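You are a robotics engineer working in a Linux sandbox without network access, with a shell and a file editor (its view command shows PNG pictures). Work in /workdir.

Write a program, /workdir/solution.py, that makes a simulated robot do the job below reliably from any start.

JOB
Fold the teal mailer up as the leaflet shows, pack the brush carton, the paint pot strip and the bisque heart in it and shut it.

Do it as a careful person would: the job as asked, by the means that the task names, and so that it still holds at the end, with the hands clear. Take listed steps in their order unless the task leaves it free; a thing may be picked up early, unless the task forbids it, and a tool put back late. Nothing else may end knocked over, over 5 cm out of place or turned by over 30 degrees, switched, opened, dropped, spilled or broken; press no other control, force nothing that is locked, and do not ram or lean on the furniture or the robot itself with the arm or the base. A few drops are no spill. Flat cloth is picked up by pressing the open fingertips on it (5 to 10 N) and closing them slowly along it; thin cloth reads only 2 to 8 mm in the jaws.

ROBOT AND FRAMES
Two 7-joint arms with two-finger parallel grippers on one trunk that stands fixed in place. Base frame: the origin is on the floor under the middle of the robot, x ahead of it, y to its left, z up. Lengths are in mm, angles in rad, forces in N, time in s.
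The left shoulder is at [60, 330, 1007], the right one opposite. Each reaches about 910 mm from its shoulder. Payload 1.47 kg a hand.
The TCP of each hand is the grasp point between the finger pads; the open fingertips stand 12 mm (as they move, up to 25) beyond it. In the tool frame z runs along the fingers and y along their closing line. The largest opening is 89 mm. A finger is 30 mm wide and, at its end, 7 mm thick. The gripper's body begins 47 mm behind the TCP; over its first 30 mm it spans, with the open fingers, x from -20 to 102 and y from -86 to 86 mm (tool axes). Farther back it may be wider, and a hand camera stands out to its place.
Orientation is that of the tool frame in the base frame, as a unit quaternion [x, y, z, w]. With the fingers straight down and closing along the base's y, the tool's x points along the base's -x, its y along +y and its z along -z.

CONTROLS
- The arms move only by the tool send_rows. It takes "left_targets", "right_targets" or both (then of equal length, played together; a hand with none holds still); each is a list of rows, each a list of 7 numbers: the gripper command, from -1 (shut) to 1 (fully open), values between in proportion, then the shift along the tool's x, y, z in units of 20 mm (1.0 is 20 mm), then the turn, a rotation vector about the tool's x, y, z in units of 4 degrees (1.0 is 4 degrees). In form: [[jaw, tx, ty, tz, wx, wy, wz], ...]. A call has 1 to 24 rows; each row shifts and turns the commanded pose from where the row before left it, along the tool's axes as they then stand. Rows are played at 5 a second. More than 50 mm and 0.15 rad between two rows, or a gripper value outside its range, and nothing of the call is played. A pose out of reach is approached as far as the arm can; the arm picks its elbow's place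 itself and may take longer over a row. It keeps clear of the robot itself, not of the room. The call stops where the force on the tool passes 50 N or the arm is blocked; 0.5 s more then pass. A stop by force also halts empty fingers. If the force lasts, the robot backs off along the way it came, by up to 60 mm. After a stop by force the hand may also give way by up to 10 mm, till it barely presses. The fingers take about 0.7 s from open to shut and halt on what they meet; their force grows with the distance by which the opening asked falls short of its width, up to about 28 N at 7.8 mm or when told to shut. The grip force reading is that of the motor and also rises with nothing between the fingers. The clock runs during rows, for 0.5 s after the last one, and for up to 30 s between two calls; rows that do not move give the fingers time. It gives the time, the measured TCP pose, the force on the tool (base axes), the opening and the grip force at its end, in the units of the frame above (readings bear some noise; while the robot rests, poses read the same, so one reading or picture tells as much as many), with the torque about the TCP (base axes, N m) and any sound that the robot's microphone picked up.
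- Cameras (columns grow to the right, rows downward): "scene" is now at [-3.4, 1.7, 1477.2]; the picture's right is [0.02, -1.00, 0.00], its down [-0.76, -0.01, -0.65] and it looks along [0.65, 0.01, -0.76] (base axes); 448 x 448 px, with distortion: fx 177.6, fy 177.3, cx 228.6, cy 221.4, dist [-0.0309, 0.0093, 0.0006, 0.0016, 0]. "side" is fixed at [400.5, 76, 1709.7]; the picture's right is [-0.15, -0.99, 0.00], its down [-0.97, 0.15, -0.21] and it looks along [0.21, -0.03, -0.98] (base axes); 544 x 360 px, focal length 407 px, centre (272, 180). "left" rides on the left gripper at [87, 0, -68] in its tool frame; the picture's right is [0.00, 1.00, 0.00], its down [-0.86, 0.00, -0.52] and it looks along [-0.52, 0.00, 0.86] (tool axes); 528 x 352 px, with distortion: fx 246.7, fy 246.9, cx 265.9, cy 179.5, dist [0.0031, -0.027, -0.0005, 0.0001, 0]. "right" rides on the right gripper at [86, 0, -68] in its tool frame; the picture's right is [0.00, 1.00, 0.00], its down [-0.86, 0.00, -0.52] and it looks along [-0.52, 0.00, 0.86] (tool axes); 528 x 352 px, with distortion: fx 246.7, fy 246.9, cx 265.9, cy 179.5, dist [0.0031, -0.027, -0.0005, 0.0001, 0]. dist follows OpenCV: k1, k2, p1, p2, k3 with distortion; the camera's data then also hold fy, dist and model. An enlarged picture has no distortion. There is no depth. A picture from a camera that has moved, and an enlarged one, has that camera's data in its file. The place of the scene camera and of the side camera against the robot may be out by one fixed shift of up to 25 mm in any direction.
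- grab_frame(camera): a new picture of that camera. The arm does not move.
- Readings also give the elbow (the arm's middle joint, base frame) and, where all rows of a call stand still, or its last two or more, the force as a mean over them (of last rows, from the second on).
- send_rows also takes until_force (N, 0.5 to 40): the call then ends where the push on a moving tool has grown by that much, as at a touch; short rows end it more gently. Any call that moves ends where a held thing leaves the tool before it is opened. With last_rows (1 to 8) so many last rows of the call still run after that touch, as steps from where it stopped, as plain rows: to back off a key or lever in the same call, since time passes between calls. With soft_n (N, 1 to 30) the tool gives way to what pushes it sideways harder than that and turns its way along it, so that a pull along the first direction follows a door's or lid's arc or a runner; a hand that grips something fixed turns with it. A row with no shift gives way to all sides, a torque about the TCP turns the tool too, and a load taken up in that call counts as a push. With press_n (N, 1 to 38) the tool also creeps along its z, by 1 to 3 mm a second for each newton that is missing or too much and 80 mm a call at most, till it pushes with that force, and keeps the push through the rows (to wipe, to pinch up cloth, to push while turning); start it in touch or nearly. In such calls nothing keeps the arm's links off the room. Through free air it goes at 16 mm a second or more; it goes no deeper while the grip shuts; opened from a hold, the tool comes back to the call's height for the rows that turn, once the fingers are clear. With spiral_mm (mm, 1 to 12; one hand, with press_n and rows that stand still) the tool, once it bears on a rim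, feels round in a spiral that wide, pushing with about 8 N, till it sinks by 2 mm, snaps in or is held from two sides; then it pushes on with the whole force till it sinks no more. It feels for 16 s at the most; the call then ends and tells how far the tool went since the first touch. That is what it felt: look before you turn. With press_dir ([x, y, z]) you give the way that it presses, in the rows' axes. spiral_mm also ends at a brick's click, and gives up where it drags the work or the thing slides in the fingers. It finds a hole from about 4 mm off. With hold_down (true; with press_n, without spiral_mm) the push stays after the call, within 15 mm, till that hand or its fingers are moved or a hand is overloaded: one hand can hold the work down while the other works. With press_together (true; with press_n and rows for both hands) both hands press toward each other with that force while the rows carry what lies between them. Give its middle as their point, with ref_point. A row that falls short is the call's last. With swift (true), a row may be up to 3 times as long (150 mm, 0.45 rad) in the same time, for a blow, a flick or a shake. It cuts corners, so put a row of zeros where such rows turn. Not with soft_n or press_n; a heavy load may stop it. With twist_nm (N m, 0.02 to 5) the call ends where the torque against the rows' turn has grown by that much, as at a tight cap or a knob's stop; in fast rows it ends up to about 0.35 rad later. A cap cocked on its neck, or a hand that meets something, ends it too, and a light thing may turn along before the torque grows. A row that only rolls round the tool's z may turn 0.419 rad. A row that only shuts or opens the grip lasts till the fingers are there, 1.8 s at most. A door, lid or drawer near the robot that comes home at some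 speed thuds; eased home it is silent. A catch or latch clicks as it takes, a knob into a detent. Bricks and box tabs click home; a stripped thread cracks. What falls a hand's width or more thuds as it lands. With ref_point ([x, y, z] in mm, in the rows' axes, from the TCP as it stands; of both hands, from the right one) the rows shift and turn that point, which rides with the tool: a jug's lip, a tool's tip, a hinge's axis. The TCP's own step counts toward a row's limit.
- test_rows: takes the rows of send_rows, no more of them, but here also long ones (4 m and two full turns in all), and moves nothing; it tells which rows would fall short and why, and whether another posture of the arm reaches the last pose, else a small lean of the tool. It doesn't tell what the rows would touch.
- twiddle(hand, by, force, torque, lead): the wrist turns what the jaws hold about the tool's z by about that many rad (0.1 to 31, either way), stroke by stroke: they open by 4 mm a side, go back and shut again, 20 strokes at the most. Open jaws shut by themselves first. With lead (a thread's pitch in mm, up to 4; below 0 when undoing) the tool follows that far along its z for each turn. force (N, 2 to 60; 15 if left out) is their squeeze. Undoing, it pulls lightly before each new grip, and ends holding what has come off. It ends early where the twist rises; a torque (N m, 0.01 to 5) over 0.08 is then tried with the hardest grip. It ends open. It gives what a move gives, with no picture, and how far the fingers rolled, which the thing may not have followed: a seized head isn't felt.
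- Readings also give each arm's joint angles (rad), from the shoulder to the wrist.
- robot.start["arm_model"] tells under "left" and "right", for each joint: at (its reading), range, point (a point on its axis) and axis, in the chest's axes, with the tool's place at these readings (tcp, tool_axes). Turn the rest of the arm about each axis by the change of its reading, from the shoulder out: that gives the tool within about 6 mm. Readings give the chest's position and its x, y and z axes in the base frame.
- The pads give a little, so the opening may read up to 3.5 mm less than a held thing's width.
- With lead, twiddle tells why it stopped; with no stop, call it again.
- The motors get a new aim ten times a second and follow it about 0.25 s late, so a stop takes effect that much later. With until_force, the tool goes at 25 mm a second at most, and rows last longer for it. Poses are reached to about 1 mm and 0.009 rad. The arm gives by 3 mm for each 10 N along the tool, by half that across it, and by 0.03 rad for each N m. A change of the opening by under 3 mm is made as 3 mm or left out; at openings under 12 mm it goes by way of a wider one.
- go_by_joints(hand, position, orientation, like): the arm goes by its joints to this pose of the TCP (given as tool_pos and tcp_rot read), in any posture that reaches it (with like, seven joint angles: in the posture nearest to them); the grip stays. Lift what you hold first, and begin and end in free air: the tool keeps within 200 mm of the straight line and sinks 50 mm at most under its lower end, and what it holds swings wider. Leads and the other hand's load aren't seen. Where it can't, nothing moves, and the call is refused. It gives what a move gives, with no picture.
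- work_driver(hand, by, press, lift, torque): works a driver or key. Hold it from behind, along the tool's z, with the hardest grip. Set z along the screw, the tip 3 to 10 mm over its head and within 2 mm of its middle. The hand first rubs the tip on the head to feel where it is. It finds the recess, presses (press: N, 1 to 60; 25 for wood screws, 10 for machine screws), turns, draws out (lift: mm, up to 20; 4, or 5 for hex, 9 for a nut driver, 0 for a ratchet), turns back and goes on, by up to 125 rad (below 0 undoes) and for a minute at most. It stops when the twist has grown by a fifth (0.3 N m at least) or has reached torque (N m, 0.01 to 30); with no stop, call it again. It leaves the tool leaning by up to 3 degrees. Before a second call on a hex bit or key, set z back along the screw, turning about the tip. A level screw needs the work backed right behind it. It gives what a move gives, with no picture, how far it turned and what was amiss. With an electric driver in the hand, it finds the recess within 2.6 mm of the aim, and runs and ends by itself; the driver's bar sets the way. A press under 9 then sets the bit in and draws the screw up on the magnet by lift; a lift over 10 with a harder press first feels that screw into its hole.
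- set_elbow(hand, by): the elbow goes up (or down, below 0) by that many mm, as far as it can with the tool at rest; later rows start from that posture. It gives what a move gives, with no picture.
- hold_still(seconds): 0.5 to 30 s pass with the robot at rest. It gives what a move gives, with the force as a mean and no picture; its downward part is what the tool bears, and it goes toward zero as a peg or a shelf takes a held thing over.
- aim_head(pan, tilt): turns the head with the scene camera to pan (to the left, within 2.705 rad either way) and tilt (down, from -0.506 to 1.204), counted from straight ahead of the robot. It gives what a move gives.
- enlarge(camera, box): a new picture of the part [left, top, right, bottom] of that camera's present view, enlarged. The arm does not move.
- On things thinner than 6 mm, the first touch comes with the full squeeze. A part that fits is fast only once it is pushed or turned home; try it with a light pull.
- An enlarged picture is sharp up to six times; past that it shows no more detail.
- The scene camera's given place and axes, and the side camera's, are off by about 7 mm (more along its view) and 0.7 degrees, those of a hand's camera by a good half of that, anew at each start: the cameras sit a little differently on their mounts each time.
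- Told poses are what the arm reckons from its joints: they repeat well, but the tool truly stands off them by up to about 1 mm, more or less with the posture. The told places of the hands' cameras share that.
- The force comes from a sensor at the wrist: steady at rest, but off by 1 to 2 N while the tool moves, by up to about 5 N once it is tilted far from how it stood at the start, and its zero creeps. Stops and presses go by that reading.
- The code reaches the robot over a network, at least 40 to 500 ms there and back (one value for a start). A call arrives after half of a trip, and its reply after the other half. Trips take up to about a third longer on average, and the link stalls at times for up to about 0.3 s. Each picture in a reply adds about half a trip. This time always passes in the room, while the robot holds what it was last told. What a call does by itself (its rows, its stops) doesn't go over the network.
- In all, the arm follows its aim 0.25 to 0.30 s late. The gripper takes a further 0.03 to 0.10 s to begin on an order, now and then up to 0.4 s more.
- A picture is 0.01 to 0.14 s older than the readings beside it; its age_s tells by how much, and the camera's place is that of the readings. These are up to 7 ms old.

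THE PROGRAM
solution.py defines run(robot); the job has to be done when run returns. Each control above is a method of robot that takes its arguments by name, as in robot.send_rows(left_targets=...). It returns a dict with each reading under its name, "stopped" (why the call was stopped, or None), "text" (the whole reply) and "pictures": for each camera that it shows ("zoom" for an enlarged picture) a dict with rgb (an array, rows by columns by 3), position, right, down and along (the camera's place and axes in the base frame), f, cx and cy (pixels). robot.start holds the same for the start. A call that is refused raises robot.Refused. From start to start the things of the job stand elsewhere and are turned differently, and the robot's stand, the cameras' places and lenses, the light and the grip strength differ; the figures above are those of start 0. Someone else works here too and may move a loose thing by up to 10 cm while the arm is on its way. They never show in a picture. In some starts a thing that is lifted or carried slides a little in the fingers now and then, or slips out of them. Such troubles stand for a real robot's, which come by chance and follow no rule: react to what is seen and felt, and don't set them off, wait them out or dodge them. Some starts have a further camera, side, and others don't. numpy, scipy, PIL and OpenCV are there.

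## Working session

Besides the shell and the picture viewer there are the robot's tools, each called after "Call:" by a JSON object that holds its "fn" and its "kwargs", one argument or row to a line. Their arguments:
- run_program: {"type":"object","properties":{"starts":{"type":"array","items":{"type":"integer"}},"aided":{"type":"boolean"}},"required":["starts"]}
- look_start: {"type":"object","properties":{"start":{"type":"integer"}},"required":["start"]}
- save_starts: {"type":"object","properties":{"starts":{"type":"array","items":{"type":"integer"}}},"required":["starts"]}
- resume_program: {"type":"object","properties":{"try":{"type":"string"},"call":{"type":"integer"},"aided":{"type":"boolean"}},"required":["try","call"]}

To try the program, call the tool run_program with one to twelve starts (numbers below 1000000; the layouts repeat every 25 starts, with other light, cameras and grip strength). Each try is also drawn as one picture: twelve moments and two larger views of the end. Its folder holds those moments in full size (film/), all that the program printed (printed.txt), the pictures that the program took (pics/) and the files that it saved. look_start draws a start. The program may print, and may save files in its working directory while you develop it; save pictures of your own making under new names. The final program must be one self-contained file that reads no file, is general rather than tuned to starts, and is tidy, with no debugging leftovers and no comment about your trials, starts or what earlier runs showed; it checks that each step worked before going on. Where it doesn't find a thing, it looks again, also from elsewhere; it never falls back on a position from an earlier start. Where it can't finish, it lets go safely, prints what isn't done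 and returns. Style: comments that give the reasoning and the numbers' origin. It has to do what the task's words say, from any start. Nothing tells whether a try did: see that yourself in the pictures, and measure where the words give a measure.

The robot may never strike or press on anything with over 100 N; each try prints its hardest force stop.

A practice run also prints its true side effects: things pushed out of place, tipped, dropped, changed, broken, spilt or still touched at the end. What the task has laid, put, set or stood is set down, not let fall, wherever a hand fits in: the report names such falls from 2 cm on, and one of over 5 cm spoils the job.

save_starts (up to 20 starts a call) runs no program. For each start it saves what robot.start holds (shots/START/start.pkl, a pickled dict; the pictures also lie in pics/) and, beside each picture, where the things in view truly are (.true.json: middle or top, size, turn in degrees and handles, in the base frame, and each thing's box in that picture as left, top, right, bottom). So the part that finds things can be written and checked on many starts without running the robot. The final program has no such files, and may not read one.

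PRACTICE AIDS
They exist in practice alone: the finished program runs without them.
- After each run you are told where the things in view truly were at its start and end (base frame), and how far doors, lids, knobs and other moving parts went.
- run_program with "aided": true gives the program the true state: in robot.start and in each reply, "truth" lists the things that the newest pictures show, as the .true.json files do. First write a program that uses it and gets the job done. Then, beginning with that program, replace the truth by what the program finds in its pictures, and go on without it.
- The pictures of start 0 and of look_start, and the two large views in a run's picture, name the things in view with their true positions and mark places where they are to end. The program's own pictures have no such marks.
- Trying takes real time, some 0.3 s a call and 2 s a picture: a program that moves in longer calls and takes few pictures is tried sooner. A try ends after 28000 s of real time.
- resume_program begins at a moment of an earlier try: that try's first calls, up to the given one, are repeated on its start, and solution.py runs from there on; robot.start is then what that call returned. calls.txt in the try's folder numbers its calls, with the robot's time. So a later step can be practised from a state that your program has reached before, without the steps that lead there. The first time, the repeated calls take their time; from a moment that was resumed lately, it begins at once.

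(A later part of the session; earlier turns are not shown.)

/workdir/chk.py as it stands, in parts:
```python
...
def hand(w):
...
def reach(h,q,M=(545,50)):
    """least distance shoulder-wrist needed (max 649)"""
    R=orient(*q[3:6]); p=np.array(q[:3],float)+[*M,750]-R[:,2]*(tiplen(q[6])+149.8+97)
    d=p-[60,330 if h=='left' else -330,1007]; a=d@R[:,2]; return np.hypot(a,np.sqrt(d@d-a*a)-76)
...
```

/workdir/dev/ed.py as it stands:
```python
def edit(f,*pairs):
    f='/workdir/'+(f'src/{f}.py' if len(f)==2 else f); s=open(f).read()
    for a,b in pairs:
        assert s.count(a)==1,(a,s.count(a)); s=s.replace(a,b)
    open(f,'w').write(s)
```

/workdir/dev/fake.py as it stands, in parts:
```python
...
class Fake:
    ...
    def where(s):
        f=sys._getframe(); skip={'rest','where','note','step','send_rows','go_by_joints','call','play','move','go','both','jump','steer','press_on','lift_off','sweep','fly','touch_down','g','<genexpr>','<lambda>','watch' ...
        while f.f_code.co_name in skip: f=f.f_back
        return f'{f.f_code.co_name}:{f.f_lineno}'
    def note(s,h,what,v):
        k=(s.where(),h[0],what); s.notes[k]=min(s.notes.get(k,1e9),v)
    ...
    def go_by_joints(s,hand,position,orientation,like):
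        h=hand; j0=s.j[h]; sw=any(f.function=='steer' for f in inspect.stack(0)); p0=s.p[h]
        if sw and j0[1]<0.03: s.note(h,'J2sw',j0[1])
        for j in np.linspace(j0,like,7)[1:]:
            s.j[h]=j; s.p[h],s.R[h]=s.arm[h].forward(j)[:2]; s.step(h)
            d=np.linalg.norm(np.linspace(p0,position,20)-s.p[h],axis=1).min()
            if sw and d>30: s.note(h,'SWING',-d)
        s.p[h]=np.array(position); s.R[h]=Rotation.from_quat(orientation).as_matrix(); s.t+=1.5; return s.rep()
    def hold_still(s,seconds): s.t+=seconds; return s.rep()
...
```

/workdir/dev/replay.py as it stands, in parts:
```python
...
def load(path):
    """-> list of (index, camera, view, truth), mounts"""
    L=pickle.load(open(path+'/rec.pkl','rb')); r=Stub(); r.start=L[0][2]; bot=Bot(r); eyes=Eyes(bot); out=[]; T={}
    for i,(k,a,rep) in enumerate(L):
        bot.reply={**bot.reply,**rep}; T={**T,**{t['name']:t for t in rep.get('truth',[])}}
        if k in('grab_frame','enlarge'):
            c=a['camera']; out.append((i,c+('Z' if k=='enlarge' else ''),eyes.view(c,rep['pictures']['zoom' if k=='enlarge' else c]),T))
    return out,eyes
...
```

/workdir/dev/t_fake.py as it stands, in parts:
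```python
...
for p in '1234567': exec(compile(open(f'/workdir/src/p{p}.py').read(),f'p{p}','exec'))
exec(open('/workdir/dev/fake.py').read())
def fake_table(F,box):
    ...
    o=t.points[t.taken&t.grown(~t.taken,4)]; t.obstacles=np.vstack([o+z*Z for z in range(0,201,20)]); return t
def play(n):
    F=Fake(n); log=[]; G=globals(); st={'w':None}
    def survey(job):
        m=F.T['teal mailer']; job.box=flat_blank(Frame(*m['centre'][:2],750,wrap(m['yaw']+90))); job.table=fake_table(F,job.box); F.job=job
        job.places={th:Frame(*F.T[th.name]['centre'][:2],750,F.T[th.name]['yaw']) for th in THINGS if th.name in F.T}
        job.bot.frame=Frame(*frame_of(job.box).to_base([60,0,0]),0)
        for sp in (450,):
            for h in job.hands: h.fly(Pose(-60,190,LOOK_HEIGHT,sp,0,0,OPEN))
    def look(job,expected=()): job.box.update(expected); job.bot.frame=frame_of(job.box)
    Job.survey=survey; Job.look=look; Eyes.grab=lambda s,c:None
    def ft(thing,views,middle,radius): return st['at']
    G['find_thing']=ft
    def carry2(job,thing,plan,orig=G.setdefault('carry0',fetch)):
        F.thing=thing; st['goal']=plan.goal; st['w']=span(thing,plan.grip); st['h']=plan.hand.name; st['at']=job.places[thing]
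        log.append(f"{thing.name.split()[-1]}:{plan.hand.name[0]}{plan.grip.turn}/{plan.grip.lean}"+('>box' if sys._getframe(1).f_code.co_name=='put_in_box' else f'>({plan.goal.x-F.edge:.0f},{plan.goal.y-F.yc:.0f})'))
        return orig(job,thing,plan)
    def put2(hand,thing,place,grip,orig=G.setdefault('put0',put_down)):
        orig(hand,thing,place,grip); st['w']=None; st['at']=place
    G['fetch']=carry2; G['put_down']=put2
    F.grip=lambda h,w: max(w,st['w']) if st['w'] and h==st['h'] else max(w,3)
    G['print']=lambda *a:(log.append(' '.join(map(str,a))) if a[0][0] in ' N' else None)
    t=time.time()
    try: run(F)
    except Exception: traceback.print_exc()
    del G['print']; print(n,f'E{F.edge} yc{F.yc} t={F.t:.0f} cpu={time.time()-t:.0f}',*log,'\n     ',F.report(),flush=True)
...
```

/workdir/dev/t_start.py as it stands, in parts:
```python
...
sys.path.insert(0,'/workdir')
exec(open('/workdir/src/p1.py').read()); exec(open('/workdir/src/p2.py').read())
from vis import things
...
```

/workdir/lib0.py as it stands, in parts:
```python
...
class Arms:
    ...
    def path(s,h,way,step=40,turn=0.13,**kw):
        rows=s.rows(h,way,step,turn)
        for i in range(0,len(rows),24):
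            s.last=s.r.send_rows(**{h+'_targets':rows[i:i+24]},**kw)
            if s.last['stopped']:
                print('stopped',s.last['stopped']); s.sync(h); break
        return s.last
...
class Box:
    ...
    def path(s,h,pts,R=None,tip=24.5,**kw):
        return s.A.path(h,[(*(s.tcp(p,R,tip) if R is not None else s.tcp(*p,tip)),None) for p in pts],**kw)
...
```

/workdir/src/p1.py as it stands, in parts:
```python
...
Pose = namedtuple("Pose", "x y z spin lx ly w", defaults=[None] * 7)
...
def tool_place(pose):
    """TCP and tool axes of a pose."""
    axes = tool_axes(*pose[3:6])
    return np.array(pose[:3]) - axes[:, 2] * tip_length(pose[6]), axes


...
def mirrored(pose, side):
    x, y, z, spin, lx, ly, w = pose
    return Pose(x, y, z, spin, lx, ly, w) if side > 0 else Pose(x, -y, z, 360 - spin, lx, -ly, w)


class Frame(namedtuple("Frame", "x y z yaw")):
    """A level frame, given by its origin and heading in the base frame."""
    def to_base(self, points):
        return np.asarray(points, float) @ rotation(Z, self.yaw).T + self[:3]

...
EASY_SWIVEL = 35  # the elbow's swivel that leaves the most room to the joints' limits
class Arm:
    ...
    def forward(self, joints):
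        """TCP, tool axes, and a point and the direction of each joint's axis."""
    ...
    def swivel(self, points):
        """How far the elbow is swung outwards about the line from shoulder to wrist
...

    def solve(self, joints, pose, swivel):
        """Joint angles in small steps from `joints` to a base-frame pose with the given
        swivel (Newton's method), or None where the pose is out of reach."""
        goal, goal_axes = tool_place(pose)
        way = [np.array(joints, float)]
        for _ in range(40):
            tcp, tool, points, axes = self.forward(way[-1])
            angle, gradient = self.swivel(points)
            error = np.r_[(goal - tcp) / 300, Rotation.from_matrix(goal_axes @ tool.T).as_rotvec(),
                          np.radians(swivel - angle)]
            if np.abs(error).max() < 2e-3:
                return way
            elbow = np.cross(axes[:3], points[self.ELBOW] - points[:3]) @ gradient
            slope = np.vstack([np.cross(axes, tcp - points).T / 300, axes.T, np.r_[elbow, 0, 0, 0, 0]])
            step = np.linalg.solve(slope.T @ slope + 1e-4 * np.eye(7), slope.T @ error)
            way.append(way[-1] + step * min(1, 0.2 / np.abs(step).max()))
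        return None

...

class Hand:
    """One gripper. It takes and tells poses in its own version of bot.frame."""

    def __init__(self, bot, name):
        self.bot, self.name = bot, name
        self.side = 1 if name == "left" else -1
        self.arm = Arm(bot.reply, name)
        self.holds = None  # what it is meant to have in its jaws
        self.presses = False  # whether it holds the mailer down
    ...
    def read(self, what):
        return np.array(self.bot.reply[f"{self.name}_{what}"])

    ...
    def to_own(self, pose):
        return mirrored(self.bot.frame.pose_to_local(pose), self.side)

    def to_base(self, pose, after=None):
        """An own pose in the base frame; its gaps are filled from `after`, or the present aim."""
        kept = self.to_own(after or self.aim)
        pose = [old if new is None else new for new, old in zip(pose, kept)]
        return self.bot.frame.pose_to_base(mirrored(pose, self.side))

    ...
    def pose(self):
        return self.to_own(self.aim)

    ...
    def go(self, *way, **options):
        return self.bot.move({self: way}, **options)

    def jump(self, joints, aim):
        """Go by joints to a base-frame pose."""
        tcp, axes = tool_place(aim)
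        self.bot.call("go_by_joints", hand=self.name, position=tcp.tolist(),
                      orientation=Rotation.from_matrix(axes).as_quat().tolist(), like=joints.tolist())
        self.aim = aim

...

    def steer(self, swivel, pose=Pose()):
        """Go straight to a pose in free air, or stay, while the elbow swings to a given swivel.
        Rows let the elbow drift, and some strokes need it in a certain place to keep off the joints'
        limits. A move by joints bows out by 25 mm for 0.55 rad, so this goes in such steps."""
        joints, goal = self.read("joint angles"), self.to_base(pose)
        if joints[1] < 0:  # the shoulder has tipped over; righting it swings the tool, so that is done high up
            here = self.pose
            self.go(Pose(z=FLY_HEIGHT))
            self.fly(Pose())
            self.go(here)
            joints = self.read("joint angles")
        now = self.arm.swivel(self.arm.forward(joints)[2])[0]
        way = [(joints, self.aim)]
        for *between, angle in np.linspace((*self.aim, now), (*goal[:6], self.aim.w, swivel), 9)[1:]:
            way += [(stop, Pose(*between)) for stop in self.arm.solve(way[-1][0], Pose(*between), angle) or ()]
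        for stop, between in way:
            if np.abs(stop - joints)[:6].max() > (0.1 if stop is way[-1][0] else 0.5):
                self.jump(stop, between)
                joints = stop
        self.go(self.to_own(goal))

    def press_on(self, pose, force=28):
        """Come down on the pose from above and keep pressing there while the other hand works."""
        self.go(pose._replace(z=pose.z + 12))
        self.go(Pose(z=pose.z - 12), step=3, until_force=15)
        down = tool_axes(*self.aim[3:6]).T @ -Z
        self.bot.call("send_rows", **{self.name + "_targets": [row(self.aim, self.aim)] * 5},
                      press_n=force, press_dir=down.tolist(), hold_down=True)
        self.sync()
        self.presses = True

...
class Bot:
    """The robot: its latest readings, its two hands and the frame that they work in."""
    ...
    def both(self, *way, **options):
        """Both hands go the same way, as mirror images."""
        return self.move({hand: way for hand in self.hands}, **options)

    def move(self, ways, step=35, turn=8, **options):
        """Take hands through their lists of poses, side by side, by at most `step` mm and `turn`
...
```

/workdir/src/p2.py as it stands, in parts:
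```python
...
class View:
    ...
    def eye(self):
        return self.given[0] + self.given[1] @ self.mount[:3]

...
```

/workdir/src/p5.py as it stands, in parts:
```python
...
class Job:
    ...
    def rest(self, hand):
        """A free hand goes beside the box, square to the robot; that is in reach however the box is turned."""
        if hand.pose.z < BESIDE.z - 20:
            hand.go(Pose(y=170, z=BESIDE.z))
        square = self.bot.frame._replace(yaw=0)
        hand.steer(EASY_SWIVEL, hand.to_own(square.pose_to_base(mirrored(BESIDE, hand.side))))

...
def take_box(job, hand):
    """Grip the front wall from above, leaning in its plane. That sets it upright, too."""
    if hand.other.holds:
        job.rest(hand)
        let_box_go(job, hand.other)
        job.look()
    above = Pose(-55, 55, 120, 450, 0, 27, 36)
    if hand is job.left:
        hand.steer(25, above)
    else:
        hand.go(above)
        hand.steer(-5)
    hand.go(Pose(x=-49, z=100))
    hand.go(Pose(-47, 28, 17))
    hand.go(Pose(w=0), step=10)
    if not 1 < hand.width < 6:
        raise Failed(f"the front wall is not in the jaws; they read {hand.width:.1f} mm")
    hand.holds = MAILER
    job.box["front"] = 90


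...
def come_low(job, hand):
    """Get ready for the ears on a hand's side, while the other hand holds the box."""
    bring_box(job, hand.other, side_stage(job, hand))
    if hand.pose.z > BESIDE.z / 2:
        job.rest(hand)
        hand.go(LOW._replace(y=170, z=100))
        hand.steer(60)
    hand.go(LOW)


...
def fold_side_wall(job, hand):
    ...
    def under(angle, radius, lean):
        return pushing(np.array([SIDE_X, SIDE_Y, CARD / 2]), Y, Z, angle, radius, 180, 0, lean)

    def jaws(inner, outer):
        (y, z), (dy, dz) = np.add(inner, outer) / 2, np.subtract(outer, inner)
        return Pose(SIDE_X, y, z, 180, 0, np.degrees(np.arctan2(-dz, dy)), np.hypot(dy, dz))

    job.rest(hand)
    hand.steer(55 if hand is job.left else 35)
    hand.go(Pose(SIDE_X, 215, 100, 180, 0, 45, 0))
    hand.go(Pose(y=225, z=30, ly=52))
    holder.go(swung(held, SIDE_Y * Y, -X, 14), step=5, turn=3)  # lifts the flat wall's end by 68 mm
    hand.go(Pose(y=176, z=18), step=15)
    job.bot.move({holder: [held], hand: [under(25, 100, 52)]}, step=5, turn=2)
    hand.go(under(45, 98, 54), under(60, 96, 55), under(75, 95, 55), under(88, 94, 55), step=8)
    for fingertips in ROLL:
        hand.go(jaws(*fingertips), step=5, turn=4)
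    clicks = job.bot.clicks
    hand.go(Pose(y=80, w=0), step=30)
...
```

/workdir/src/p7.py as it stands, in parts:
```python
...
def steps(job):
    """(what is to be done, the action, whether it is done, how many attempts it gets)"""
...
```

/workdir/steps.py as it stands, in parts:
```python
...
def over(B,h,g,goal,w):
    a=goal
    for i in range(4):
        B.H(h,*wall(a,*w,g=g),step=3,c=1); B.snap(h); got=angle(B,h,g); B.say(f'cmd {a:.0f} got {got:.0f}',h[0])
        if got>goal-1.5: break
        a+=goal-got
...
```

```bash
cd /workdir; cp -r src /tmp/src_bak1; python3 - <<'E'
import sys; sys.path.insert(0,'/workdir/dev')
from ed import edit
s=open('/workdir/src/p1.py').read()
a=s.index("    def solve(self, joints, pose, swivel):"); b=s.index("class Hand:")
s=s[:a]+'''    def solve(self, joints, pose, swivel=None):
        """The joint angles nearest to `joints` that give a base-frame pose, and a swivel if one is
        asked for (Newton's method). None where the pose is out of reach."""
        goal, goal_axes = tool_place(pose)
        joints = np.array(joints, float)
        for _ in range(40):
            tcp, tool, points, axes = self.forward(joints)
            error = np.r_[(goal - tcp) / 300, Rotation.from_matrix(goal_axes @ tool.T).as_rotvec()]
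            slope = np.vstack([np.cross(axes, tcp - points).T / 300, axes.T])
            if swivel is not None:
                angle, gradient = self.swivel(points)
                elbow = np.cross(axes[:3], points[self.ELBOW] - points[:3]) @ gradient
                error, slope = np.r_[error, np.radians(swivel - angle)], np.vstack([slope, np.r_[elbow, 0, 0, 0, 0]])
            if np.abs(error).max() < 2e-3:
                return joints
            step = np.linalg.solve(slope.T @ slope + 1e-4 * np.eye(7), slope.T @ error)
            joints += step * min(1, 0.2 / np.abs(step).max())
        return None

    def posture(self, pose, swivel):
        """The everyday posture for a pose: neither shoulder nor wrist flipped over.
        None if out of reach or within 0.15 rad of a joint's limit."""
        roll = np.radians(mirrored(pose, np.sign(self.shoulder[1])).spin - 330)  # the last joint's middle
        for bend in (1.2, -0.6)[:1 + (np.hypot(pose.lx, pose.ly) > 40)]:  # a flat tool may bend the wrist back
            joints = self.solve([-0.8, 0.7, 1.1, 1.7, -0.4, bend, roll], pose, swivel)
            if (joints is not None and joints[1] > 0 and abs(joints[4]) < 2
                    and np.minimum(joints - self.low, self.high - joints).min() > 0.15):
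                return joints
        return None


'''+s[b:]
a=s.index("    def steer(self"); b=s.index("    def press_on(")
s=s[:a]+'''    def steer(self, swivel, pose=Pose()):
        """Go straight to a pose in free air, or stay, and end in the everyday posture with that swivel.
        Rows let the elbow drift, and some strokes need it in a certain place to keep off the joints'
        limits. A move by joints bows out by 25 mm for 0.55 rad, so this goes in shorter steps."""
        goal = self.to_base(pose)
        start, end = self.read("joint angles"), self.arm.posture(goal, swivel)
        if end is not None and np.abs(end - start).max() > 0.1:
            count = int(np.abs(end - start)[:6].max() / 0.5) + 2
            poses = np.linspace(self.aim, goal._replace(w=self.aim.w), count)
            for joints, between in zip(np.linspace(start, end, count)[1:], map(Pose._make, poses[1:])):
                joints = self.arm.solve(joints, between)
                if joints is not None:
                    self.jump(joints, between)
        self.go(self.to_own(goal))

'''+s[b:]
open('/workdir/src/p1.py','w').write(s)
edit('p5',
("""    above = Pose(-55, 55, 120, 450, 0, 27, 36)
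    if hand is job.left:
        hand.steer(25, above)
    else:
        hand.go(above)
        hand.steer(-5)
""","""    hand.steer(25 if hand is job.left else -5, Pose(-55, 55, 120, 450, 0, 27, 36))
"""),
("""        hand.go(LOW._replace(y=170, z=100))
        hand.steer(60)
""","""        hand.steer(60, LOW._replace(y=170, z=100))
"""),
("""    hand.steer(55 if hand is job.left else 35)
    hand.go(Pose(SIDE_X, 215, 100, 180, 0, 45, 0))
""","""    hand.steer(55 if hand is job.left else 35, Pose(SIDE_X, 215, 100, 180, 0, 45, 0))
"""))
edit('dev/fake.py',("        if sw and j0[1]<0.03: s.note(h,'J2sw',j0[1])\n",""),
("        s.p[h]=np.array(position);","        if TRACE and h[0] in TRACE: __builtins__.print(f'{s.where():22s}',h[0],np.round(like,2),'jump',np.round(position))\n        s.p[h]=np.array(position);"))
E
sed -i 's/^def play(n):/def post2(self,pose,swivel,orig=Arm.posture):\n    j=orig(self,pose,swivel)\n    if j is None and sys._getframe(1).f_code.co_name=="steer": CUR[0].note("l" if self.shoulder[1]>0 else "r","NOPOSTURE",swivel)\n    return j\nArm.posture=post2; CUR=[None]\ndef play(n):/; s/F=Fake(n); log=/F=CUR[0]=Fake(n); log=/' dev/t_fake.py; sed -i "s/skip={'rest',/skip={'post2','rest',/" dev/fake.py
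export OMP_NUM_THREADS=1 OPENBLAS_NUM_THREADS=1; (timeout 200 python3 dev/t_fake.py 0 1 3 > /tmp/f1.txt &) ; timeout 200 python3 dev/t_fake.py 7 12 19 > /tmp/f2.txt; sleep 3; cat /tmp/f1.txt /tmp/f2.txt | cut -c1-900
```

```text
0 E480.0 yc98.0 t=716 cpu=12 carton:r90/0>(76,-290) strip:l90/12>(316,214) carton:r90/12>box strip:l270/-12>(76,238) strip:l90/12>box heart:r0/12>box 
      fold_side_wall:423 l:NOPOSTURE=55 l:J7=0.02 | fold_side_wall:424 l:J7=0.02 | fold_side_wall:426 l:J7=0.03 | fold_side_wall:427 l:J7=0.08 | fold_side_wall:428 l:J7=0.09 | shut_lid:137 l:SWING=-167
1 E430.0 yc-2.0 t=687 cpu=11 carton:r0/0>(246,-238) carton:r90/12>box strip:l180/12>(126,266) strip:l270/12>box heart:r0/12>box 
      come_low:363 r:NEAR=268 | fold_side_wall:422 r:NEAR=267 | fold_side_wall:423 r:NOPOSTURE=35 r:NEAR=261 | fold_side_wall:424 r:NEAR=254 l:J7=0.03 | fold_side_wall:426 r:NEAR=264 l:J7=0.05 | fold_side_wall:427 l:J7=0.09 | fold_side_wall:428 l:J7=0.11 | shut_lid:128 l:J7=0.10
3 E430.0 yc148.0 t=651 cpu=10 strip:l0/0>(342,236) carton:r270/12>box strip:l90/12>box heart:r315/12>box 
      lift_front_wall:270 l:J7=0.19 | fold_side_wall:424 r:ARMPOST=7 l:J7=0.02 | fold_side_wall:426 r:ARMPOST=7 l:J7=0.03 | fold_side_wall:427 r:ARMPOST=9 l:J7=0.08 | fold_side_wall:428 r:ARMPOST=14 l:J7=0.09 | fold_side_wall:423 l:NOPOSTURE=55 l:J7=0.02 | fetch:187 l:J7=0.16 | fetch:188 l:J7=0.16 | fetch:213 l:J7=0.20 | look_in_box:274 r:J4straight=0.63
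7 E480.0 yc98.0 t=727 cpu=15 strip:l90/-12>(316,214) carton:r90/12>box strip:l90/-12>(76,238) strip:l270/12>box heart:r270/-24>(76,-122) heart:r90/12>box 
      fold_side_wall:423 l:NOPOSTURE=55 l:J7=0.02 | fold_side_wall:424 l:J7=0.02 | fold_side_wall:426 l:J7=0.03 | fold_side_wall:427 l:J7=0.08 | fold_side_wall:428 l:J7=0.09 | shut_lid:137 l:SWING=-166
12 E430.0 yc48.0 t=659 cpu=11 strip:l0/0>(342,240) carton:r90/12>box strip:l270/12>box heart:r0/12>box 
      fold_side_wall:424 l:J7=0.02 | fold_side_wall:426 l:J7=0.04 | fold_side_wall:427 l:J7=0.08 | fold_side_wall:428 l:J7=0.10 | fetch:188 r:J7=0.19 | fetch:202 r:J7=0.19 | fetch:203 r:J7=0.18 | fetch:208 r:J7=0.18 | fetch:212 r:J7=0.18 | shut_lid:137 l:SWING=-115
19 E480.0 yc-2.0 t=704 cpu=14 strip:l270/-12>(316,266) carton:r90/12>box strip:l90/12>(76,266) strip:l90/12>box heart:r0/24>(76,-94) heart:r0/12>box 
      fold_side_wall:423 r:NOPOSTURE=35 | fold_side_wall:424 l:J7=0.05 | fold_side_wall:426 l:J7=0.06 | fold_side_wall:427 l:J7=0.11 | fold_side_wall:428 l:J7=0.12 | withdraw:176 l:J7=0.08 | shut_lid:128 l:J7=0.14
```

```bash
cd /workdir; export OMP_NUM_THREADS=1 OPENBLAS_NUM_THREADS=1; TRACE=lr timeout 200 python3 dev/t_fake.py 3 > /tmp/f1.txt; grep -E "^(take_box|come_low|fold_side|let_box|bring|shut_lid:1[23])" /tmp/f1.txt | grep -E " l " | cut -c1-110 | sed -n '12,75p'
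```

```text
take_box:308           l [-1.31  0.71  1.05  1.89  0.15  1.12 -1.96] jump [550. 396. 877.]
take_box:308           l [-1.31  0.71  1.05  1.89  0.15  1.12 -1.96] sw 35 [550. 396. 877.]
take_box:311           l [-1.52  0.58  1.39  2.24  0.07  0.8  -0.03] jump [523. 315. 885.]
take_box:311           l [-1.66  0.43  1.75  2.47  0.02  0.56  1.96] jump [496. 232. 892.]
take_box:311           l [-1.66  0.43  1.75  2.47  0.02  0.56  1.96] sw 25 [496. 232. 892.]
take_box:312           l [-1.53  0.41  1.6   2.46  0.05  0.5   1.92] sw 24 [501. 234. 872.]
take_box:313           l [-0.97  0.51  1.06  2.45 -0.01  0.25  1.93] sw 25 [512. 210. 789.]
take_box:314           l [-0.97  0.51  1.06  2.45 -0.01  0.25  1.93] sw 25 [512. 210. 789.]
bring_box:335          l [-0.97  0.81  1.01  1.94 -0.3   0.97  1.27] sw 38 [545. 290. 789.]
fold_side_wall:425     l [-1.    0.97  1.02  1.77 -0.19  1.18  1.16] sw 45 [550. 299. 798.]
fold_side_wall:427     l [-0.97  0.81  1.01  1.94 -0.3   0.97  1.27] sw 38 [545. 290. 789.]
let_box_go:323         l [-0.97  0.81  1.01  1.94 -0.3   0.98  1.27] sw 38 [545. 290. 789.]
let_box_go:324         l [-1.05  0.78  1.05  1.55 -0.25  1.41  1.12] sw 39 [582. 407. 902.]
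let_box_go:325         l [-1.31  0.75  0.99  1.78  0.13  1.22 -2.  ] jump [550. 442. 878.]
let_box_go:325         l [-1.31  0.75  0.99  1.78  0.13  1.22 -2.  ] sw 35 [550. 441. 877.]
bring_box:334          l [-1.31  0.75  0.99  1.78  0.13  1.22 -2.  ] sw 35 [550. 441. 877.]
bring_box:337          l [-1.31  0.71  1.05  1.89  0.15  1.12 -1.96] jump [550. 396. 877.]
bring_box:337          l [-1.31  0.71  1.05  1.89  0.15  1.12 -1.96] sw 35 [550. 396. 877.]
fold_side_wall:422     l [-1.31  0.71  1.05  1.89  0.15  1.12 -1.96] sw 35 [550. 396. 877.]
fold_side_wall:423     l [-1.92  0.98  1.47  2.36 -0.27  0.78 -3.03] sw 56 [483. 405. 867.]
fold_side_wall:424     l [-1.9   1.3   1.28  2.3  -0.54  0.78 -3.03] sw 70 [479. 416. 795.]
fold_side_wall:426     l [-1.78  1.3   1.24  2.34 -0.58  0.64 -2.97] sw 69 [496. 370. 783.]
fold_side_wall:427     l [-1.81  1.29  1.26  2.34 -0.56  0.67 -2.97] sw 69 [494. 375. 792.]
fold_side_wall:428     l [-1.67  1.25  1.39  2.4  -0.51  0.54 -2.79] sw 69 [524. 292. 859.]
fold_side_wall:430     l [-1.67  1.26  1.33  2.39 -0.53  0.53 -2.83] sw 69 [521. 300. 835.]
fold_side_wall:430     l [-1.61  1.29  1.31  2.39 -0.54  0.47 -2.82] sw 70 [529. 279. 833.]
fold_side_wall:430     l [-1.49  1.06  1.32  2.38 -0.56  0.44 -2.66] sw 58 [533. 267. 829.]
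fold_side_wall:430     l [-1.26  0.73  1.28  2.31 -0.58  0.54 -2.41] sw 40 [537. 256. 823.]
fold_side_wall:430     l [-1.03  0.59  1.16  2.22 -0.62  0.68 -2.27] sw 31 [538. 252. 813.]
fold_side_wall:430     l [-0.83  0.57  1.04  2.14 -0.69  0.82 -2.15] sw 28 [539. 252. 803.]
fold_side_wall:430     l [-0.81  0.58  1.02  2.14 -0.71  0.8  -2.14] sw 28 [538. 253. 794.]
fold_side_wall:430     l [-0.83  0.58  1.02  2.15 -0.71  0.8  -2.15] sw 28 [536. 258. 794.]
fold_side_wall:432     l [-0.84  0.57  1.02  2.16 -0.71  0.79 -2.16] sw 28 [535. 261. 793.]
fold_side_wall:436     l [-0.89  0.56  1.03  2.18 -0.7   0.78 -2.18] sw 27 [531. 274. 794.]
fold_side_wall:437     l [-0.87  0.58  1.01  2.18 -0.73  0.77 -2.17] sw 27 [531. 274. 784.]
fold_side_wall:438     l [-0.83  0.59  1.    2.16 -0.73  0.78 -2.15] sw 28 [534. 265. 784.]
fold_side_wall:439     l [-0.99  0.46  1.19  2.14 -0.55  0.9  -2.26] sw 25 [534. 265. 853.]
fold_side_wall:440     l [-0.92  0.5   1.13  2.11 -0.59  0.89 -2.24] sw 26 [543. 263. 842.]
fold_side_wall:443     l [-1.6   0.27  1.67  2.24 -0.33  0.95 -2.52] sw 17 [500. 323. 904.]
fold_side_wall:444     l [-1.46  0.49  1.34  2.13 -0.11  0.95 -2.25] jump [525. 360. 893.]
fold_side_wall:444     l [-1.31  0.71  1.05  1.89  0.15  1.12 -1.96] jump [550. 396. 877.]
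fold_side_wall:444     l [-1.31  0.71  1.05  1.89  0.15  1.12 -1.96] sw 35 [550. 396. 877.]
bring_box:334          l [-1.31  0.71  1.05  1.89  0.15  1.12 -1.96] sw 35 [550. 396. 877.]
bring_box:337          l [-1.31  0.74  1.02  1.83  0.13  1.17 -1.97] sw 35 [550. 421. 877.]
shut_lid:122           l [-0.7   0.47  1.13  1.66 -0.44  1.29  2.08] sw 27 [595. 214. 984.]
shut_lid:123           l [-0.65  0.58  1.03  1.79 -0.56  1.09  2.15] sw 29 [599. 214. 892.]
shut_lid:124           l [-0.44  0.8   0.95  1.39 -0.42  1.68  2.1 ] sw 37 [554. 214. 898.]
shut_lid:128           l [-0.42  0.83  0.94  1.34 -0.45  1.68  2.09] sw 38 [572. 214. 898.]
shut_lid:128           l [-0.67  0.57  1.06  1.79 -0.48  1.22  2.13] sw 30 [566. 214. 893.]
shut_lid:128           l [-0.86  0.36  1.16  2.13 -0.54  0.78  2.19] sw 20 [561. 214. 884.]
shut_lid:128           l [-0.9   0.22  1.13  2.33 -0.67  0.44  2.33] sw 12 [558. 214. 874.]
shut_lid:128           l [-0.76  0.17  0.93  2.4  -1.    0.24  2.63] sw 8 [555. 214. 864.]
shut_lid:128           l [-0.72  0.22  0.89  2.39 -1.06  0.26  2.68] sw 10 [554. 214. 851.]
shut_lid:128           l [-0.79  0.39  1.05  2.21 -0.67  0.63  2.29] sw 19 [558. 214. 847.]
shut_lid:129           l [-0.74  0.5   1.05  2.04 -0.56  0.92  2.19] sw 25 [551. 214. 848.]
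shut_lid:130           l [-0.65  0.62  1.02  1.87 -0.47  1.21  2.14] sw 30 [530. 214. 844.]
shut_lid:131           l [-0.64  0.64  1.    1.88 -0.49  1.19  2.15] sw 31 [529. 214. 834.]
shut_lid:133           l [-0.69  0.56  1.08  1.83 -0.41  1.3   2.11] sw 29 [529. 214. 890.]
shut_lid:135           l [-1.2   0.5   1.18  1.9  -0.33  1.07  1.66] sw 28 [574. 388. 914.]
shut_lid:137           l [-1.29  0.74  1.01  1.82  0.14  1.18 -1.98] jump [554. 421. 877.]
shut_lid:137           l [-1.29  0.74  1.01  1.82  0.14  1.18 -1.98] sw 35 [554. 421. 877.]
```

```bash
cd /workdir; cat > /tmp/t1.py <<'E'
for p in '1234567': exec(compile(open(f'/workdir/src/p{p}.py').read(),f'p{p}','exec'))
import pickle
st=pickle.load(open('/workdir/shots/3/start.pkl','rb'))
class R: start=st
bot=Bot(R)
for hand,stages in ((bot.left,[(570,85,20),(570,189,20),(590,139,20)]),(bot.right,[(570,85,-26),(570,234,-26),(590,85,-26)])):
  for x,y,yaw in stages:
    bot.frame=Frame(x,y,750,yaw); print(hand.name,x,y)
    for pose in (Pose(SIDE_X,215,100,180,0,45,0),Pose(SIDE_X,225,30,180,0,52,0)):
      for sw in (0,20,35,55,75,90):
        P=hand.to_base(pose); roll=np.radians(mirrored(P,hand.side).spin-330); out=[]
        for bend in (1.2,-.6):
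            j=hand.arm.solve([-0.8,0.7,1.1,1.7,-0.4,bend,roll],P,sw); out.append(None if j is None else np.round(j,2))
        print('  ',pose.z,sw,out[0],out[1] if out[0] is None or out[1] is None or abs(out[0]-out[1]).max()>.05 else '')
E
python3 /tmp/t1.py
```

```text
left 570 85
   100 0 [-0.26  0.02  0.01  2.46  1.08  0.93 -3.84] [-0.44  0.49 -0.    2.06 -2.14 -0.99 -0.84]
   100 20 [-1.76  0.34  1.55  2.5   0.75  0.67 -3.62] [-0.97  0.59  0.66  2.   -2.51 -0.8  -0.53]
   100 35 [-1.79  0.6   1.57  2.54  0.35  0.54 -3.34] [-1.19  0.75  1.    1.96 -2.88 -0.72 -0.19]
   100 55 [-1.8   0.96  1.52  2.54 -0.34  0.54 -2.83] [-1.32  0.99  1.34  1.96 -3.41 -0.72  0.31]
   100 75 [-1.81  1.31  1.52  2.49 -0.85  0.73 -2.47] [-1.37  1.27  1.59  2.01 -3.88 -0.84  0.74]
   100 90 [-1.81  1.57  1.56  2.46 -1.08  0.93 -2.32] 
   30 0 [-0.33  0.28  0.    2.42  1.26  0.97 -4.17] [-0.53  0.74 -0.    2.06 -1.99 -1.01 -1.17]
   30 20 [-1.24  0.44  0.93  2.45  0.99  0.69 -4.02] [-0.93  0.82  0.47  2.   -2.33 -0.79 -0.92]
   30 35 [-1.5   0.67  1.18  2.49  0.66  0.5  -3.79] [-1.14  0.94  0.77  1.96 -2.68 -0.68 -0.61]
   30 55 [-1.69  1.02  1.24  2.53 -0.14  0.4  -3.21] [-1.3   1.15  1.1   1.93 -3.24 -0.64 -0.08]
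   30 75 [-1.8   1.38  1.26  2.47 -0.83  0.58 -2.72] [-1.4   1.39  1.37  1.98 -3.78 -0.72  0.41]
   30 90 [-1.87  1.64  1.3   2.44 -1.1   0.79 -2.54] [-1.44  1.59  1.53  2.03 -4.09 -0.86  0.68]
left 570 189
   100 0 [-0.52  0.14 -0.    2.3   0.9   1.09 -3.91] [-0.63  0.63 -0.    1.81 -2.3  -1.15 -0.82]
   100 20 [-1.7   0.36  1.23  2.34  0.58  0.88 -3.68] [-1.04  0.71  0.56  1.76 -2.65 -1.   -0.54]
   100 35 [-1.85  0.61  1.4   2.36  0.25  0.77 -3.44] [-1.24  0.83  0.88  1.74 -2.94 -0.94 -0.29]
   100 55 [-1.91  0.96  1.47  2.36 -0.25  0.77 -3.06] [-1.38  1.05  1.23  1.74 -3.36 -0.94  0.08]
   100 75 [-1.94  1.31  1.53  2.33 -0.68  0.93 -2.75] [-1.45  1.29  1.51  1.78 -3.74 -1.03  0.41]
   100 90 [-1.93  1.57  1.59  2.3  -0.91  1.1  -2.59] [-1.45  1.49  1.68  1.81 -3.99 -1.15  0.62]
   30 0 [-0.58  0.38 -0.    2.25  1.03  1.11 -4.15] [-0.71  0.87 -0.    1.76 -2.2  -1.16 -1.05]
   30 20 [-1.32  0.51  0.77  2.28  0.72  0.87 -3.96] [-1.02  0.93  0.43  1.72 -2.54 -0.99 -0.8 ]
   30 35 [-1.61  0.72  1.05  2.32  0.4   0.73 -3.73] [-1.2   1.03  0.72  1.69 -2.83 -0.92 -0.56]
   30 55 [-1.81  1.05  1.22  2.33 -0.16  0.69 -3.32] [-1.36  1.21  1.05  1.68 -3.26 -0.9  -0.2 ]
   30 75 [-1.92  1.39  1.31  2.29 -0.66  0.83 -2.96] [-1.46  1.43  1.33  1.71 -3.66 -0.97  0.14]
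   30 90 [-1.97  1.64  1.37  2.26 -0.91  1.   -2.79] [-1.49  1.62  1.51  1.74 -3.94 -1.07  0.36]
left 590 139
   100 0 [-0.38  0.13 -0.    2.32  0.99  1.01 -3.86] [-0.52  0.6   0.    1.85 -2.23 -1.08 -0.78]
   100 20 [-1.59  0.36  1.27  2.36  0.66  0.78 -3.64] [-0.95  0.69  0.57  1.8  -2.59 -0.92 -0.5 ]
   100 35 [-1.73  0.61  1.42  2.39  0.3   0.66 -3.38] [-1.15  0.82  0.91  1.77 -2.91 -0.86 -0.22]
   100 55 [-1.8   0.96  1.47  2.39 -0.28  0.66 -2.95] [-1.29  1.03  1.25  1.77 -3.37 -0.86  0.18]
   100 75 [-1.82  1.31  1.51  2.35 -0.75  0.83 -2.62] [-1.35  1.28  1.52  1.82 -3.79 -0.95  0.54]
   100 90 [-1.82  1.57  1.57  2.32 -0.99  1.01 -2.46] [-1.35  1.49  1.69  1.86 -4.05 -1.08  0.75]
   30 0 [-0.45  0.37  0.    2.28  1.14  1.04 -4.13] [-0.6   0.83 -0.    1.83 -2.11 -1.09 -1.05]
   30 20 [-1.21  0.5   0.79  2.32  0.84  0.78 -3.96] [-0.94  0.9   0.44  1.78 -2.45 -0.91 -0.8 ]
   30 35 [-1.5   0.71  1.08  2.35  0.5   0.62 -3.73] [-1.12  1.01  0.73  1.75 -2.77 -0.83 -0.54]
   30 55 [-1.7   1.04  1.22  2.37 -0.14  0.56 -3.26] [-1.28  1.2   1.06  1.73 -3.24 -0.8  -0.14]
   30 75 [-1.81  1.39  1.29  2.33 -0.71  0.71 -2.85] [-1.38  1.42  1.34  1.76 -3.69 -0.87  0.25]
   30 90 [-1.87  1.64  1.35  2.3  -0.99  0.89 -2.67] [-1.41  1.61  1.52  1.8  -3.99 -0.98  0.48]
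right 570 85
   100 0 [-2.77  0.06  3.14  2.57  1.57  0.5  -3.73] [-0.02  0.27  0.    2.42 -1.63 -0.7  -0.92]
   100 20 [-1.35  0.35  1.77  2.58  1.37  0.19 -3.67] [-0.88  0.45  0.91  2.37 -1.95 -0.4  -0.72]
   100 35 [-1.31  0.61  1.69  2.69  0.66 -0.04 -3.13] [-1.01  0.64  1.25  2.22 -2.87 -0.28  0.23]
   100 55 [-1.34  0.98  1.4   2.58 -1.39  0.21 -1.54] [-1.09  0.93  1.67  2.38  1.93 -0.4  -4.49]
   100 75 [-1.39  1.32  1.47  2.57 -1.58  0.52 -1.49] [-1.05  1.26  1.75  2.42  1.62 -0.71 -4.3 ]
   100 90 [-1.41  1.58  1.51  2.57 -1.67  0.76 -1.51] [-0.99  1.51  1.81  2.42  1.5  -0.94 -4.3 ]
   30 0 [ 0.25  0.18 -0.    2.57  1.94  0.7  -4.24] [-0.07  0.57 -0.    2.53 -1.22 -0.89 -1.52]
   30 20 [-0.82  0.4   1.09  2.53  1.92  0.4  -4.4 ] [-0.64  0.65  0.55  2.58 -1.18 -0.61 -1.74]
   30 35 [-1.    0.64  1.28  2.48  1.99  0.17 -4.6 ] [-0.94  0.78  0.84  2.65 -0.96 -0.42 -2.06]
   30 55 [-1.17  1.11  1.06  2.39 -2.28 -0.01 -0.89] [-1.15  0.99  1.24  2.75  0.1  -0.32 -3.04]
   30 75 [-1.36  1.4   1.14  2.51 -1.94  0.28 -1.43] [-1.16  1.32  1.49  2.62  1.09 -0.49 -4.03]
   30 90 [-1.47  1.64  1.18  2.54 -1.92  0.5  -1.58] [-1.16  1.58  1.55  2.56  1.21 -0.71 -4.27]
right 570 234
   100 0 [ 0.74  0.17  0.    2.29  1.83  0.27 -3.68] [ 0.39  0.34 -0.    2.3  -1.31 -0.51 -0.86]
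   100 20 [-0.29  0.38  1.11  2.22  1.92 -0.02 -3.96] [-0.4   0.45  0.92  2.47 -0.66 -0.27 -1.64]
   100 35 [-0.61  0.7   1.11  2.24 -1.88  0.02 -0.61] [-0.53  0.62  1.38  2.42  0.91 -0.29 -3.1 ]
   100 55 [-0.78  1.    1.33  2.3  -1.83  0.32 -0.84] [-0.53  0.94  1.53  2.29  1.32 -0.56 -3.67]
   100 75 [-0.85  1.33  1.46  2.33 -1.89  0.61 -0.98] [-0.52  1.27  1.65  2.25  1.28 -0.84 -3.85]
   100 90 [-0.87  1.58  1.54  2.35 -1.95  0.83 -1.07] [-0.48  1.5   1.74  2.22  1.22 -1.05 -3.96]
   30 0 [ 0.64  0.33  0.    2.32  2.32  0.51 -4.26] [ 0.4   0.6   0.    2.43 -0.77 -0.83 -1.47]
   30 20 [-0.16  0.5   0.8   2.25  2.49  0.28 -4.69] [-0.09  0.66  0.55  2.5  -0.54 -0.66 -1.89]
   30 35 [-0.43  0.73  1.03  2.17 -3.42  0.15  0.98] [-0.34  0.79  0.86  2.53 -0.23 -0.6  -2.3 ]
   30 55 [-0.68  1.1   1.14  2.21 -2.63  0.21 -0.19] [-0.52  1.04  1.18  2.53  0.3  -0.61 -2.92]
   30 75 [-0.85  1.42  1.23  2.3  -2.36  0.42 -0.73] [-0.6   1.35  1.39  2.46  0.68 -0.74 -3.47]
   30 90 [-0.93  1.66  1.28  2.34 -2.3   0.6  -0.98] [-0.62  1.59  1.5   2.41  0.81 -0.89 -3.76]
right 590 85
   100 0 [-1.17  0.    1.51  2.5   1.54  0.52 -3.71] [-0.02  0.32  0.    2.33 -1.67 -0.7  -0.85]
   100 20 [-1.21  0.34  1.62  2.53  1.31  0.2  -3.63] [-0.78  0.48  0.83  2.27 -2.05 -0.41 -0.6 ]
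   100 35 [-1.24  0.61  1.6   2.63  0.58 -0.02 -3.07] [-0.94  0.66  1.19  2.14 -2.91 -0.31  0.27]
   100 55 [-1.29  0.99  1.37  2.52 -1.32  0.21 -1.61] [-1.03  0.92  1.6   2.27  2.06 -0.41 -4.65]
   100 75 [-1.34  1.33  1.46  2.51 -1.54  0.52 -1.53] [-1.01  1.26  1.72  2.33  1.67 -0.7  -4.39]
   100 90 [-1.37  1.58  1.51  2.51 -1.65  0.76 -1.53] [-0.96  1.5   1.79  2.33  1.53 -0.93 -4.37]
   30 0 [ 0.24  0.22 -0.    2.51  1.91  0.7  -4.21] [-0.07  0.59 -0.    2.45 -1.26 -0.87 -1.45]
   30 20 [-0.74  0.42  1.01  2.47  1.87  0.39 -4.35] [-0.62  0.67  0.53  2.49 -1.26 -0.58 -1.64]
   30 35 [-0.95  0.65  1.23  2.43  1.9   0.17 -4.51] [-0.91  0.81  0.82  2.56 -1.07 -0.38 -1.94]
   30 55 [-1.14  1.12  1.04  2.36 -2.08 -0.02 -1.09] [-1.12  1.    1.24  2.68  0.16 -0.28 -3.09]
   30 75 [-1.33  1.41  1.15  2.46 -1.87  0.28 -1.49] [-1.13  1.32  1.49  2.52  1.2  -0.47 -4.14]
   30 90 [-1.43  1.65  1.21  2.48 -1.88  0.51 -1.61] [-1.12  1.57  1.56  2.47  1.27 -0.69 -4.35]
```

```bash
cd /workdir; python3 - <<'E'
import sys; sys.path.insert(0,'/workdir/dev')
from ed import edit
edit('p5',
("""    hand.steer(55 if hand is job.left else 35, Pose(SIDE_X, 215, 100, 180, 0, 45, 0))
""","""    hand.steer(70 if hand is job.left else 35)
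    hand.go(Pose(SIDE_X, 215, 100, 180, 0, 45, 0))
"""))
edit('p7',("""    job.bot.both(Pose(0, 170, 140, 450, 0, 10, 0))
    for hand in job.hands:
        job.rest(hand)
""","""    right.go(Pose(0, 170, 140, 450, 0, 10, 0))
    left.steer(EASY_SWIVEL, Pose(0, 170, 140, 450, 0, 10, 0))
    for hand in job.hands:
        job.rest(hand)
"""))
E
export OMP_NUM_THREADS=1 OPENBLAS_NUM_THREADS=1; (timeout 200 python3 dev/t_fake.py 0 1 3 > /tmp/f1.txt &) ; timeout 200 python3 dev/t_fake.py 7 12 19 > /tmp/f2.txt; sleep 3; cat /tmp/f1.txt /tmp/f2.txt | cut -c1-900
```

```text
0 E480.0 yc98.0 t=722 cpu=12 carton:r90/0>(76,-290) strip:l90/12>(316,214) carton:r90/12>box strip:l270/-12>(76,238) strip:l90/12>box heart:r0/12>box 
      shut_lid:136 l:BOX=1 l:SWING=-160
1 E430.0 yc-2.0 t=695 cpu=11 carton:r0/0>(246,-238) carton:r90/12>box strip:l180/12>(126,266) strip:l270/12>box heart:r0/12>box 
      come_low:363 r:NEAR=268 | fold_side_wall:422 r:NEAR=267 | fold_side_wall:424 r:NEAR=261 | fold_side_wall:425 r:NEAR=254 | fold_side_wall:427 r:NEAR=264 | shut_lid:128 l:J7=0.10 | shut_lid:136 l:BOX=1
3 E430.0 yc148.0 t=657 cpu=10 strip:l0/0>(342,236) carton:r270/12>box strip:l90/12>box heart:r315/12>box 
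      lift_front_wall:270 l:J7=0.19 | fetch:187 l:J7=0.16 | fetch:188 l:J7=0.16 | fetch:213 l:J7=0.20 | look_in_box:274 r:J4straight=0.63 | shut_lid:136 l:BOX=1
7 E480.0 yc98.0 t=733 cpu=13 strip:l90/-12>(316,214) carton:r90/12>box strip:l90/-12>(76,238) strip:l270/12>box heart:r270/-24>(76,-122) heart:r90/12>box 
      shut_lid:136 l:BOX=1 l:SWING=-160
12 E430.0 yc48.0 t=665 cpu=10 strip:l0/0>(342,240) carton:r90/12>box strip:l270/12>box heart:r0/12>box 
      fold_side_wall:425 r:NEAR=268 | fetch:188 r:J7=0.19 | fetch:202 r:J7=0.19 | fetch:203 r:J7=0.18 | fetch:208 r:J7=0.18 | fetch:212 r:J7=0.18 | shut_lid:136 l:BOX=1 l:SWING=-137
19 E480.0 yc-2.0 t=713 cpu=14 strip:l270/-12>(316,266) carton:r90/12>box strip:l90/12>(76,266) strip:l90/12>box heart:r0/24>(76,-94) heart:r0/12>box 
      withdraw:176 l:J7=0.08 | shut_lid:128 l:J7=0.14 | shut_lid:136 l:BOX=1
```

```bash
cd /workdir; export OMP_NUM_THREADS=1 OPENBLAS_NUM_THREADS=1; TRACE=l timeout 200 python3 dev/t_fake.py 0 > /tmp/f1.txt; grep -E "^(shut_lid|crease_flap)" /tmp/f1.txt | grep -E " l " | cut -c1-110
```

```text
crease_flap:58         l [-0.31  0.51  0.45  1.38  0.14  1.21  0.89] sw 13 [681. 239. 999.]
crease_flap:58         l [-0.08  0.55  0.31  1.44  0.09  1.05  1.72] sw 10 [690. 180. 946.]
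crease_flap:60         l [-0.12  0.36  0.34  1.72  0.15  0.95  1.7 ] sw 7 [637. 180. 946.]
crease_flap:61         l [-0.13  0.31  0.35  1.86  0.18  0.85  1.67] sw 6 [613. 180. 917.]
crease_flap:63         l [-0.12  0.36  0.34  1.72  0.15  0.95  1.7 ] sw 7 [637. 180. 946.]
crease_flap:64         l [-0.11  0.34  0.34  1.58  0.14  1.1   1.72] sw 7 [ 643.  180. 1000.]
crease_flap:65         l [-0.38  0.31  0.26  1.56  0.28  1.34  1.39] sw 5 [ 616.  342. 1012.]
shut_lid:92            l [-0.77  0.38  0.75  1.56  0.09  1.31  1.51] jump [ 616.  342. 1012.]
shut_lid:92            l [-1.06  0.59  1.2   1.56 -0.2   1.32  1.7 ] jump [ 616.  342. 1012.]
shut_lid:92            l [-1.06  0.59  1.2   1.56 -0.2   1.32  1.7 ] sw 35 [ 616.  342. 1012.]
shut_lid:93            l [-1.42  0.3   1.46  1.95 -0.1   1.15  1.65] sw 19 [545. 322. 981.]
shut_lid:93            l [-1.49 -0.11  1.76  2.27  0.24  0.76  1.68] sw -6 [508. 191. 894.]
shut_lid:97            l [-1.77 -0.43  2.1   2.3   0.61  0.56  1.45] sw -21 [517. 189. 809.]
shut_lid:122           l [-2.08 -0.58  2.09  1.5   0.51  1.36  1.55] sw -32 [615. 164. 984.]
shut_lid:123           l [-2.09 -0.68  2.16  1.64  0.6   1.16  1.49] sw -33 [619. 164. 892.]
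shut_lid:124           l [-2.41 -0.87  2.31  1.17  0.6   1.81  1.53] sw -36 [574. 164. 898.]
shut_lid:128           l [-2.44 -0.9   2.32  1.1   0.61  1.8   1.54] sw -36 [592. 164. 898.]
shut_lid:128           l [-2.1  -0.66  2.16  1.63  0.57  1.3   1.5 ] sw -32 [586. 164. 893.]
shut_lid:128           l [-1.82 -0.51  2.04  1.99  0.56  0.83  1.51] sw -27 [581. 164. 884.]
shut_lid:128           l [-1.66 -0.45  1.99  2.21  0.61  0.47  1.5 ] sw -24 [578. 164. 874.]
shut_lid:128           l [-1.65 -0.43  2.06  2.32  0.69  0.21  1.46] sw -22 [575. 164. 864.]
shut_lid:128           l [-1.71 -0.45  2.12  2.31  0.72  0.21  1.43] sw -22 [574. 164. 851.]
shut_lid:128           l [-1.84 -0.53  2.12  2.08  0.62  0.66  1.48] sw -26 [578. 164. 847.]
shut_lid:129           l [-1.98 -0.59  2.17  1.9   0.59  0.97  1.49] sw -28 [571. 164. 848.]
shut_lid:130           l [-2.12 -0.68  2.24  1.71  0.58  1.3   1.49] sw -30 [550. 164. 844.]
shut_lid:131           l [-2.12 -0.69  2.25  1.72  0.59  1.28  1.49] sw -30 [549. 164. 834.]
shut_lid:133           l [-2.1  -0.61  2.2   1.67  0.53  1.39  1.53] sw -29 [549. 164. 890.]
shut_lid:136           l [-2.13 -0.55  2.13  1.77  0.55  1.29  1.39] jump [564. 222. 897.]
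shut_lid:136           l [-0.89  0.54  1.1   1.84 -0.39  1.13  1.92] jump [579. 280. 904.]
shut_lid:136           l [-1.1   0.62  1.22  1.85 -0.46  1.09  1.84] jump [594. 338. 910.]
shut_lid:136           l [-1.11  0.62  1.23  1.84 -0.46  1.1   1.84] sw 35 [594. 338. 914.]
shut_lid:138           l [-1.2   0.65  1.15  1.88 -0.13  1.03 -0.05] jump [584. 355. 897.]
shut_lid:138           l [-1.21  0.73  1.02  1.84  0.17  1.1  -1.92] jump [574. 371. 877.]
shut_lid:138           l [-1.21  0.73  1.02  1.84  0.17  1.1  -1.92] sw 35 [574. 371. 877.]
```

```bash
cd /workdir; python3 - <<'E'
import sys; sys.path.insert(0,'/workdir/dev')
from ed import edit
edit('p7',("""    right.go(Pose(0, 170, 140, 450, 0, 10, 0))
    left.steer(EASY_SWIVEL, Pose(0, 170, 140, 450, 0, 10, 0))
""","""    job.bot.both(Pose(0, 170, 140, 450, 0, 10, 0))
"""),
("""    left.steer(35)
    job.bot.move({left: [Pose(-60, 150, 200, 450, 0, 10, 0), Pose(-80, 25, 120, 450, -5, 5)],
                  right: [Pose(0, 150, 130, 450, 0, 20, 0), Pose(0, 105, 100, 450, 0, 13)]})
""","""    job.bot.move({left: [Pose(-60, 150, 200, 450, 0, 10, 0)],
                  right: [Pose(0, 150, 130, 450, 0, 20, 0), Pose(0, 105, 100, 450, 0, 13)]})
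    left.steer(45, Pose(-80, 25, 120, 450, -5, 5))
"""))
E
export OMP_NUM_THREADS=1 OPENBLAS_NUM_THREADS=1; (timeout 200 python3 dev/t_fake.py 0 1 3 > /tmp/f1.txt &) ; timeout 200 python3 dev/t_fake.py 7 12 19 > /tmp/f2.txt; sleep 3; cat /tmp/f1.txt /tmp/f2.txt | cut -c1-900
```

```text
0 E480.0 yc98.0 t=718 cpu=13 carton:r90/0>(76,-290) strip:l90/12>(316,214) carton:r90/12>box strip:l270/-12>(76,238) strip:l90/12>box heart:r0/12>box 
      shut_lid:128 l:J7=0.16
1 E430.0 yc-2.0 t=691 cpu=12 carton:r0/0>(246,-238) carton:r90/12>box strip:l180/12>(126,266) strip:l270/12>box heart:r0/12>box 
      come_low:363 r:NEAR=268 | fold_side_wall:422 r:NEAR=267 | fold_side_wall:424 r:NEAR=261 | fold_side_wall:425 r:NEAR=254 | fold_side_wall:427 r:NEAR=264 | shut_lid:94 l:SWING=-31 | shut_lid:128 l:J7=0.02
3 E430.0 yc148.0 t=654 cpu=10 strip:l0/0>(342,236) carton:r270/12>box strip:l90/12>box heart:r315/12>box 
      lift_front_wall:270 l:J7=0.19 | fetch:187 l:J7=0.16 | fetch:188 l:J7=0.16 | fetch:213 l:J7=0.20 | look_in_box:274 r:J4straight=0.63 | shut_lid:94 l:SWING=-49
7 E480.0 yc98.0 t=729 cpu=14 strip:l90/-12>(316,214) carton:r90/12>box strip:l90/-12>(76,238) strip:l270/12>box heart:r270/-24>(76,-122) heart:r90/12>box 
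      shut_lid:128 l:J7=0.16
12 E430.0 yc48.0 t=661 cpu=12 strip:l0/0>(342,240) carton:r90/12>box strip:l270/12>box heart:r0/12>box 
      fold_side_wall:425 r:NEAR=268 | fetch:188 r:J7=0.19 | fetch:202 r:J7=0.19 | fetch:203 r:J7=0.18 | fetch:208 r:J7=0.18 | fetch:212 r:J7=0.18 | shut_lid:94 l:SWING=-38 | shut_lid:128 l:J7=0.05
19 E480.0 yc-2.0 t=710 cpu=16 strip:l270/-12>(316,266) carton:r90/12>box strip:l90/12>(76,266) strip:l90/12>box heart:r0/24>(76,-94) heart:r0/12>box 
      withdraw:176 l:J7=0.08 | shut_lid:128 l:J7=0.04
```

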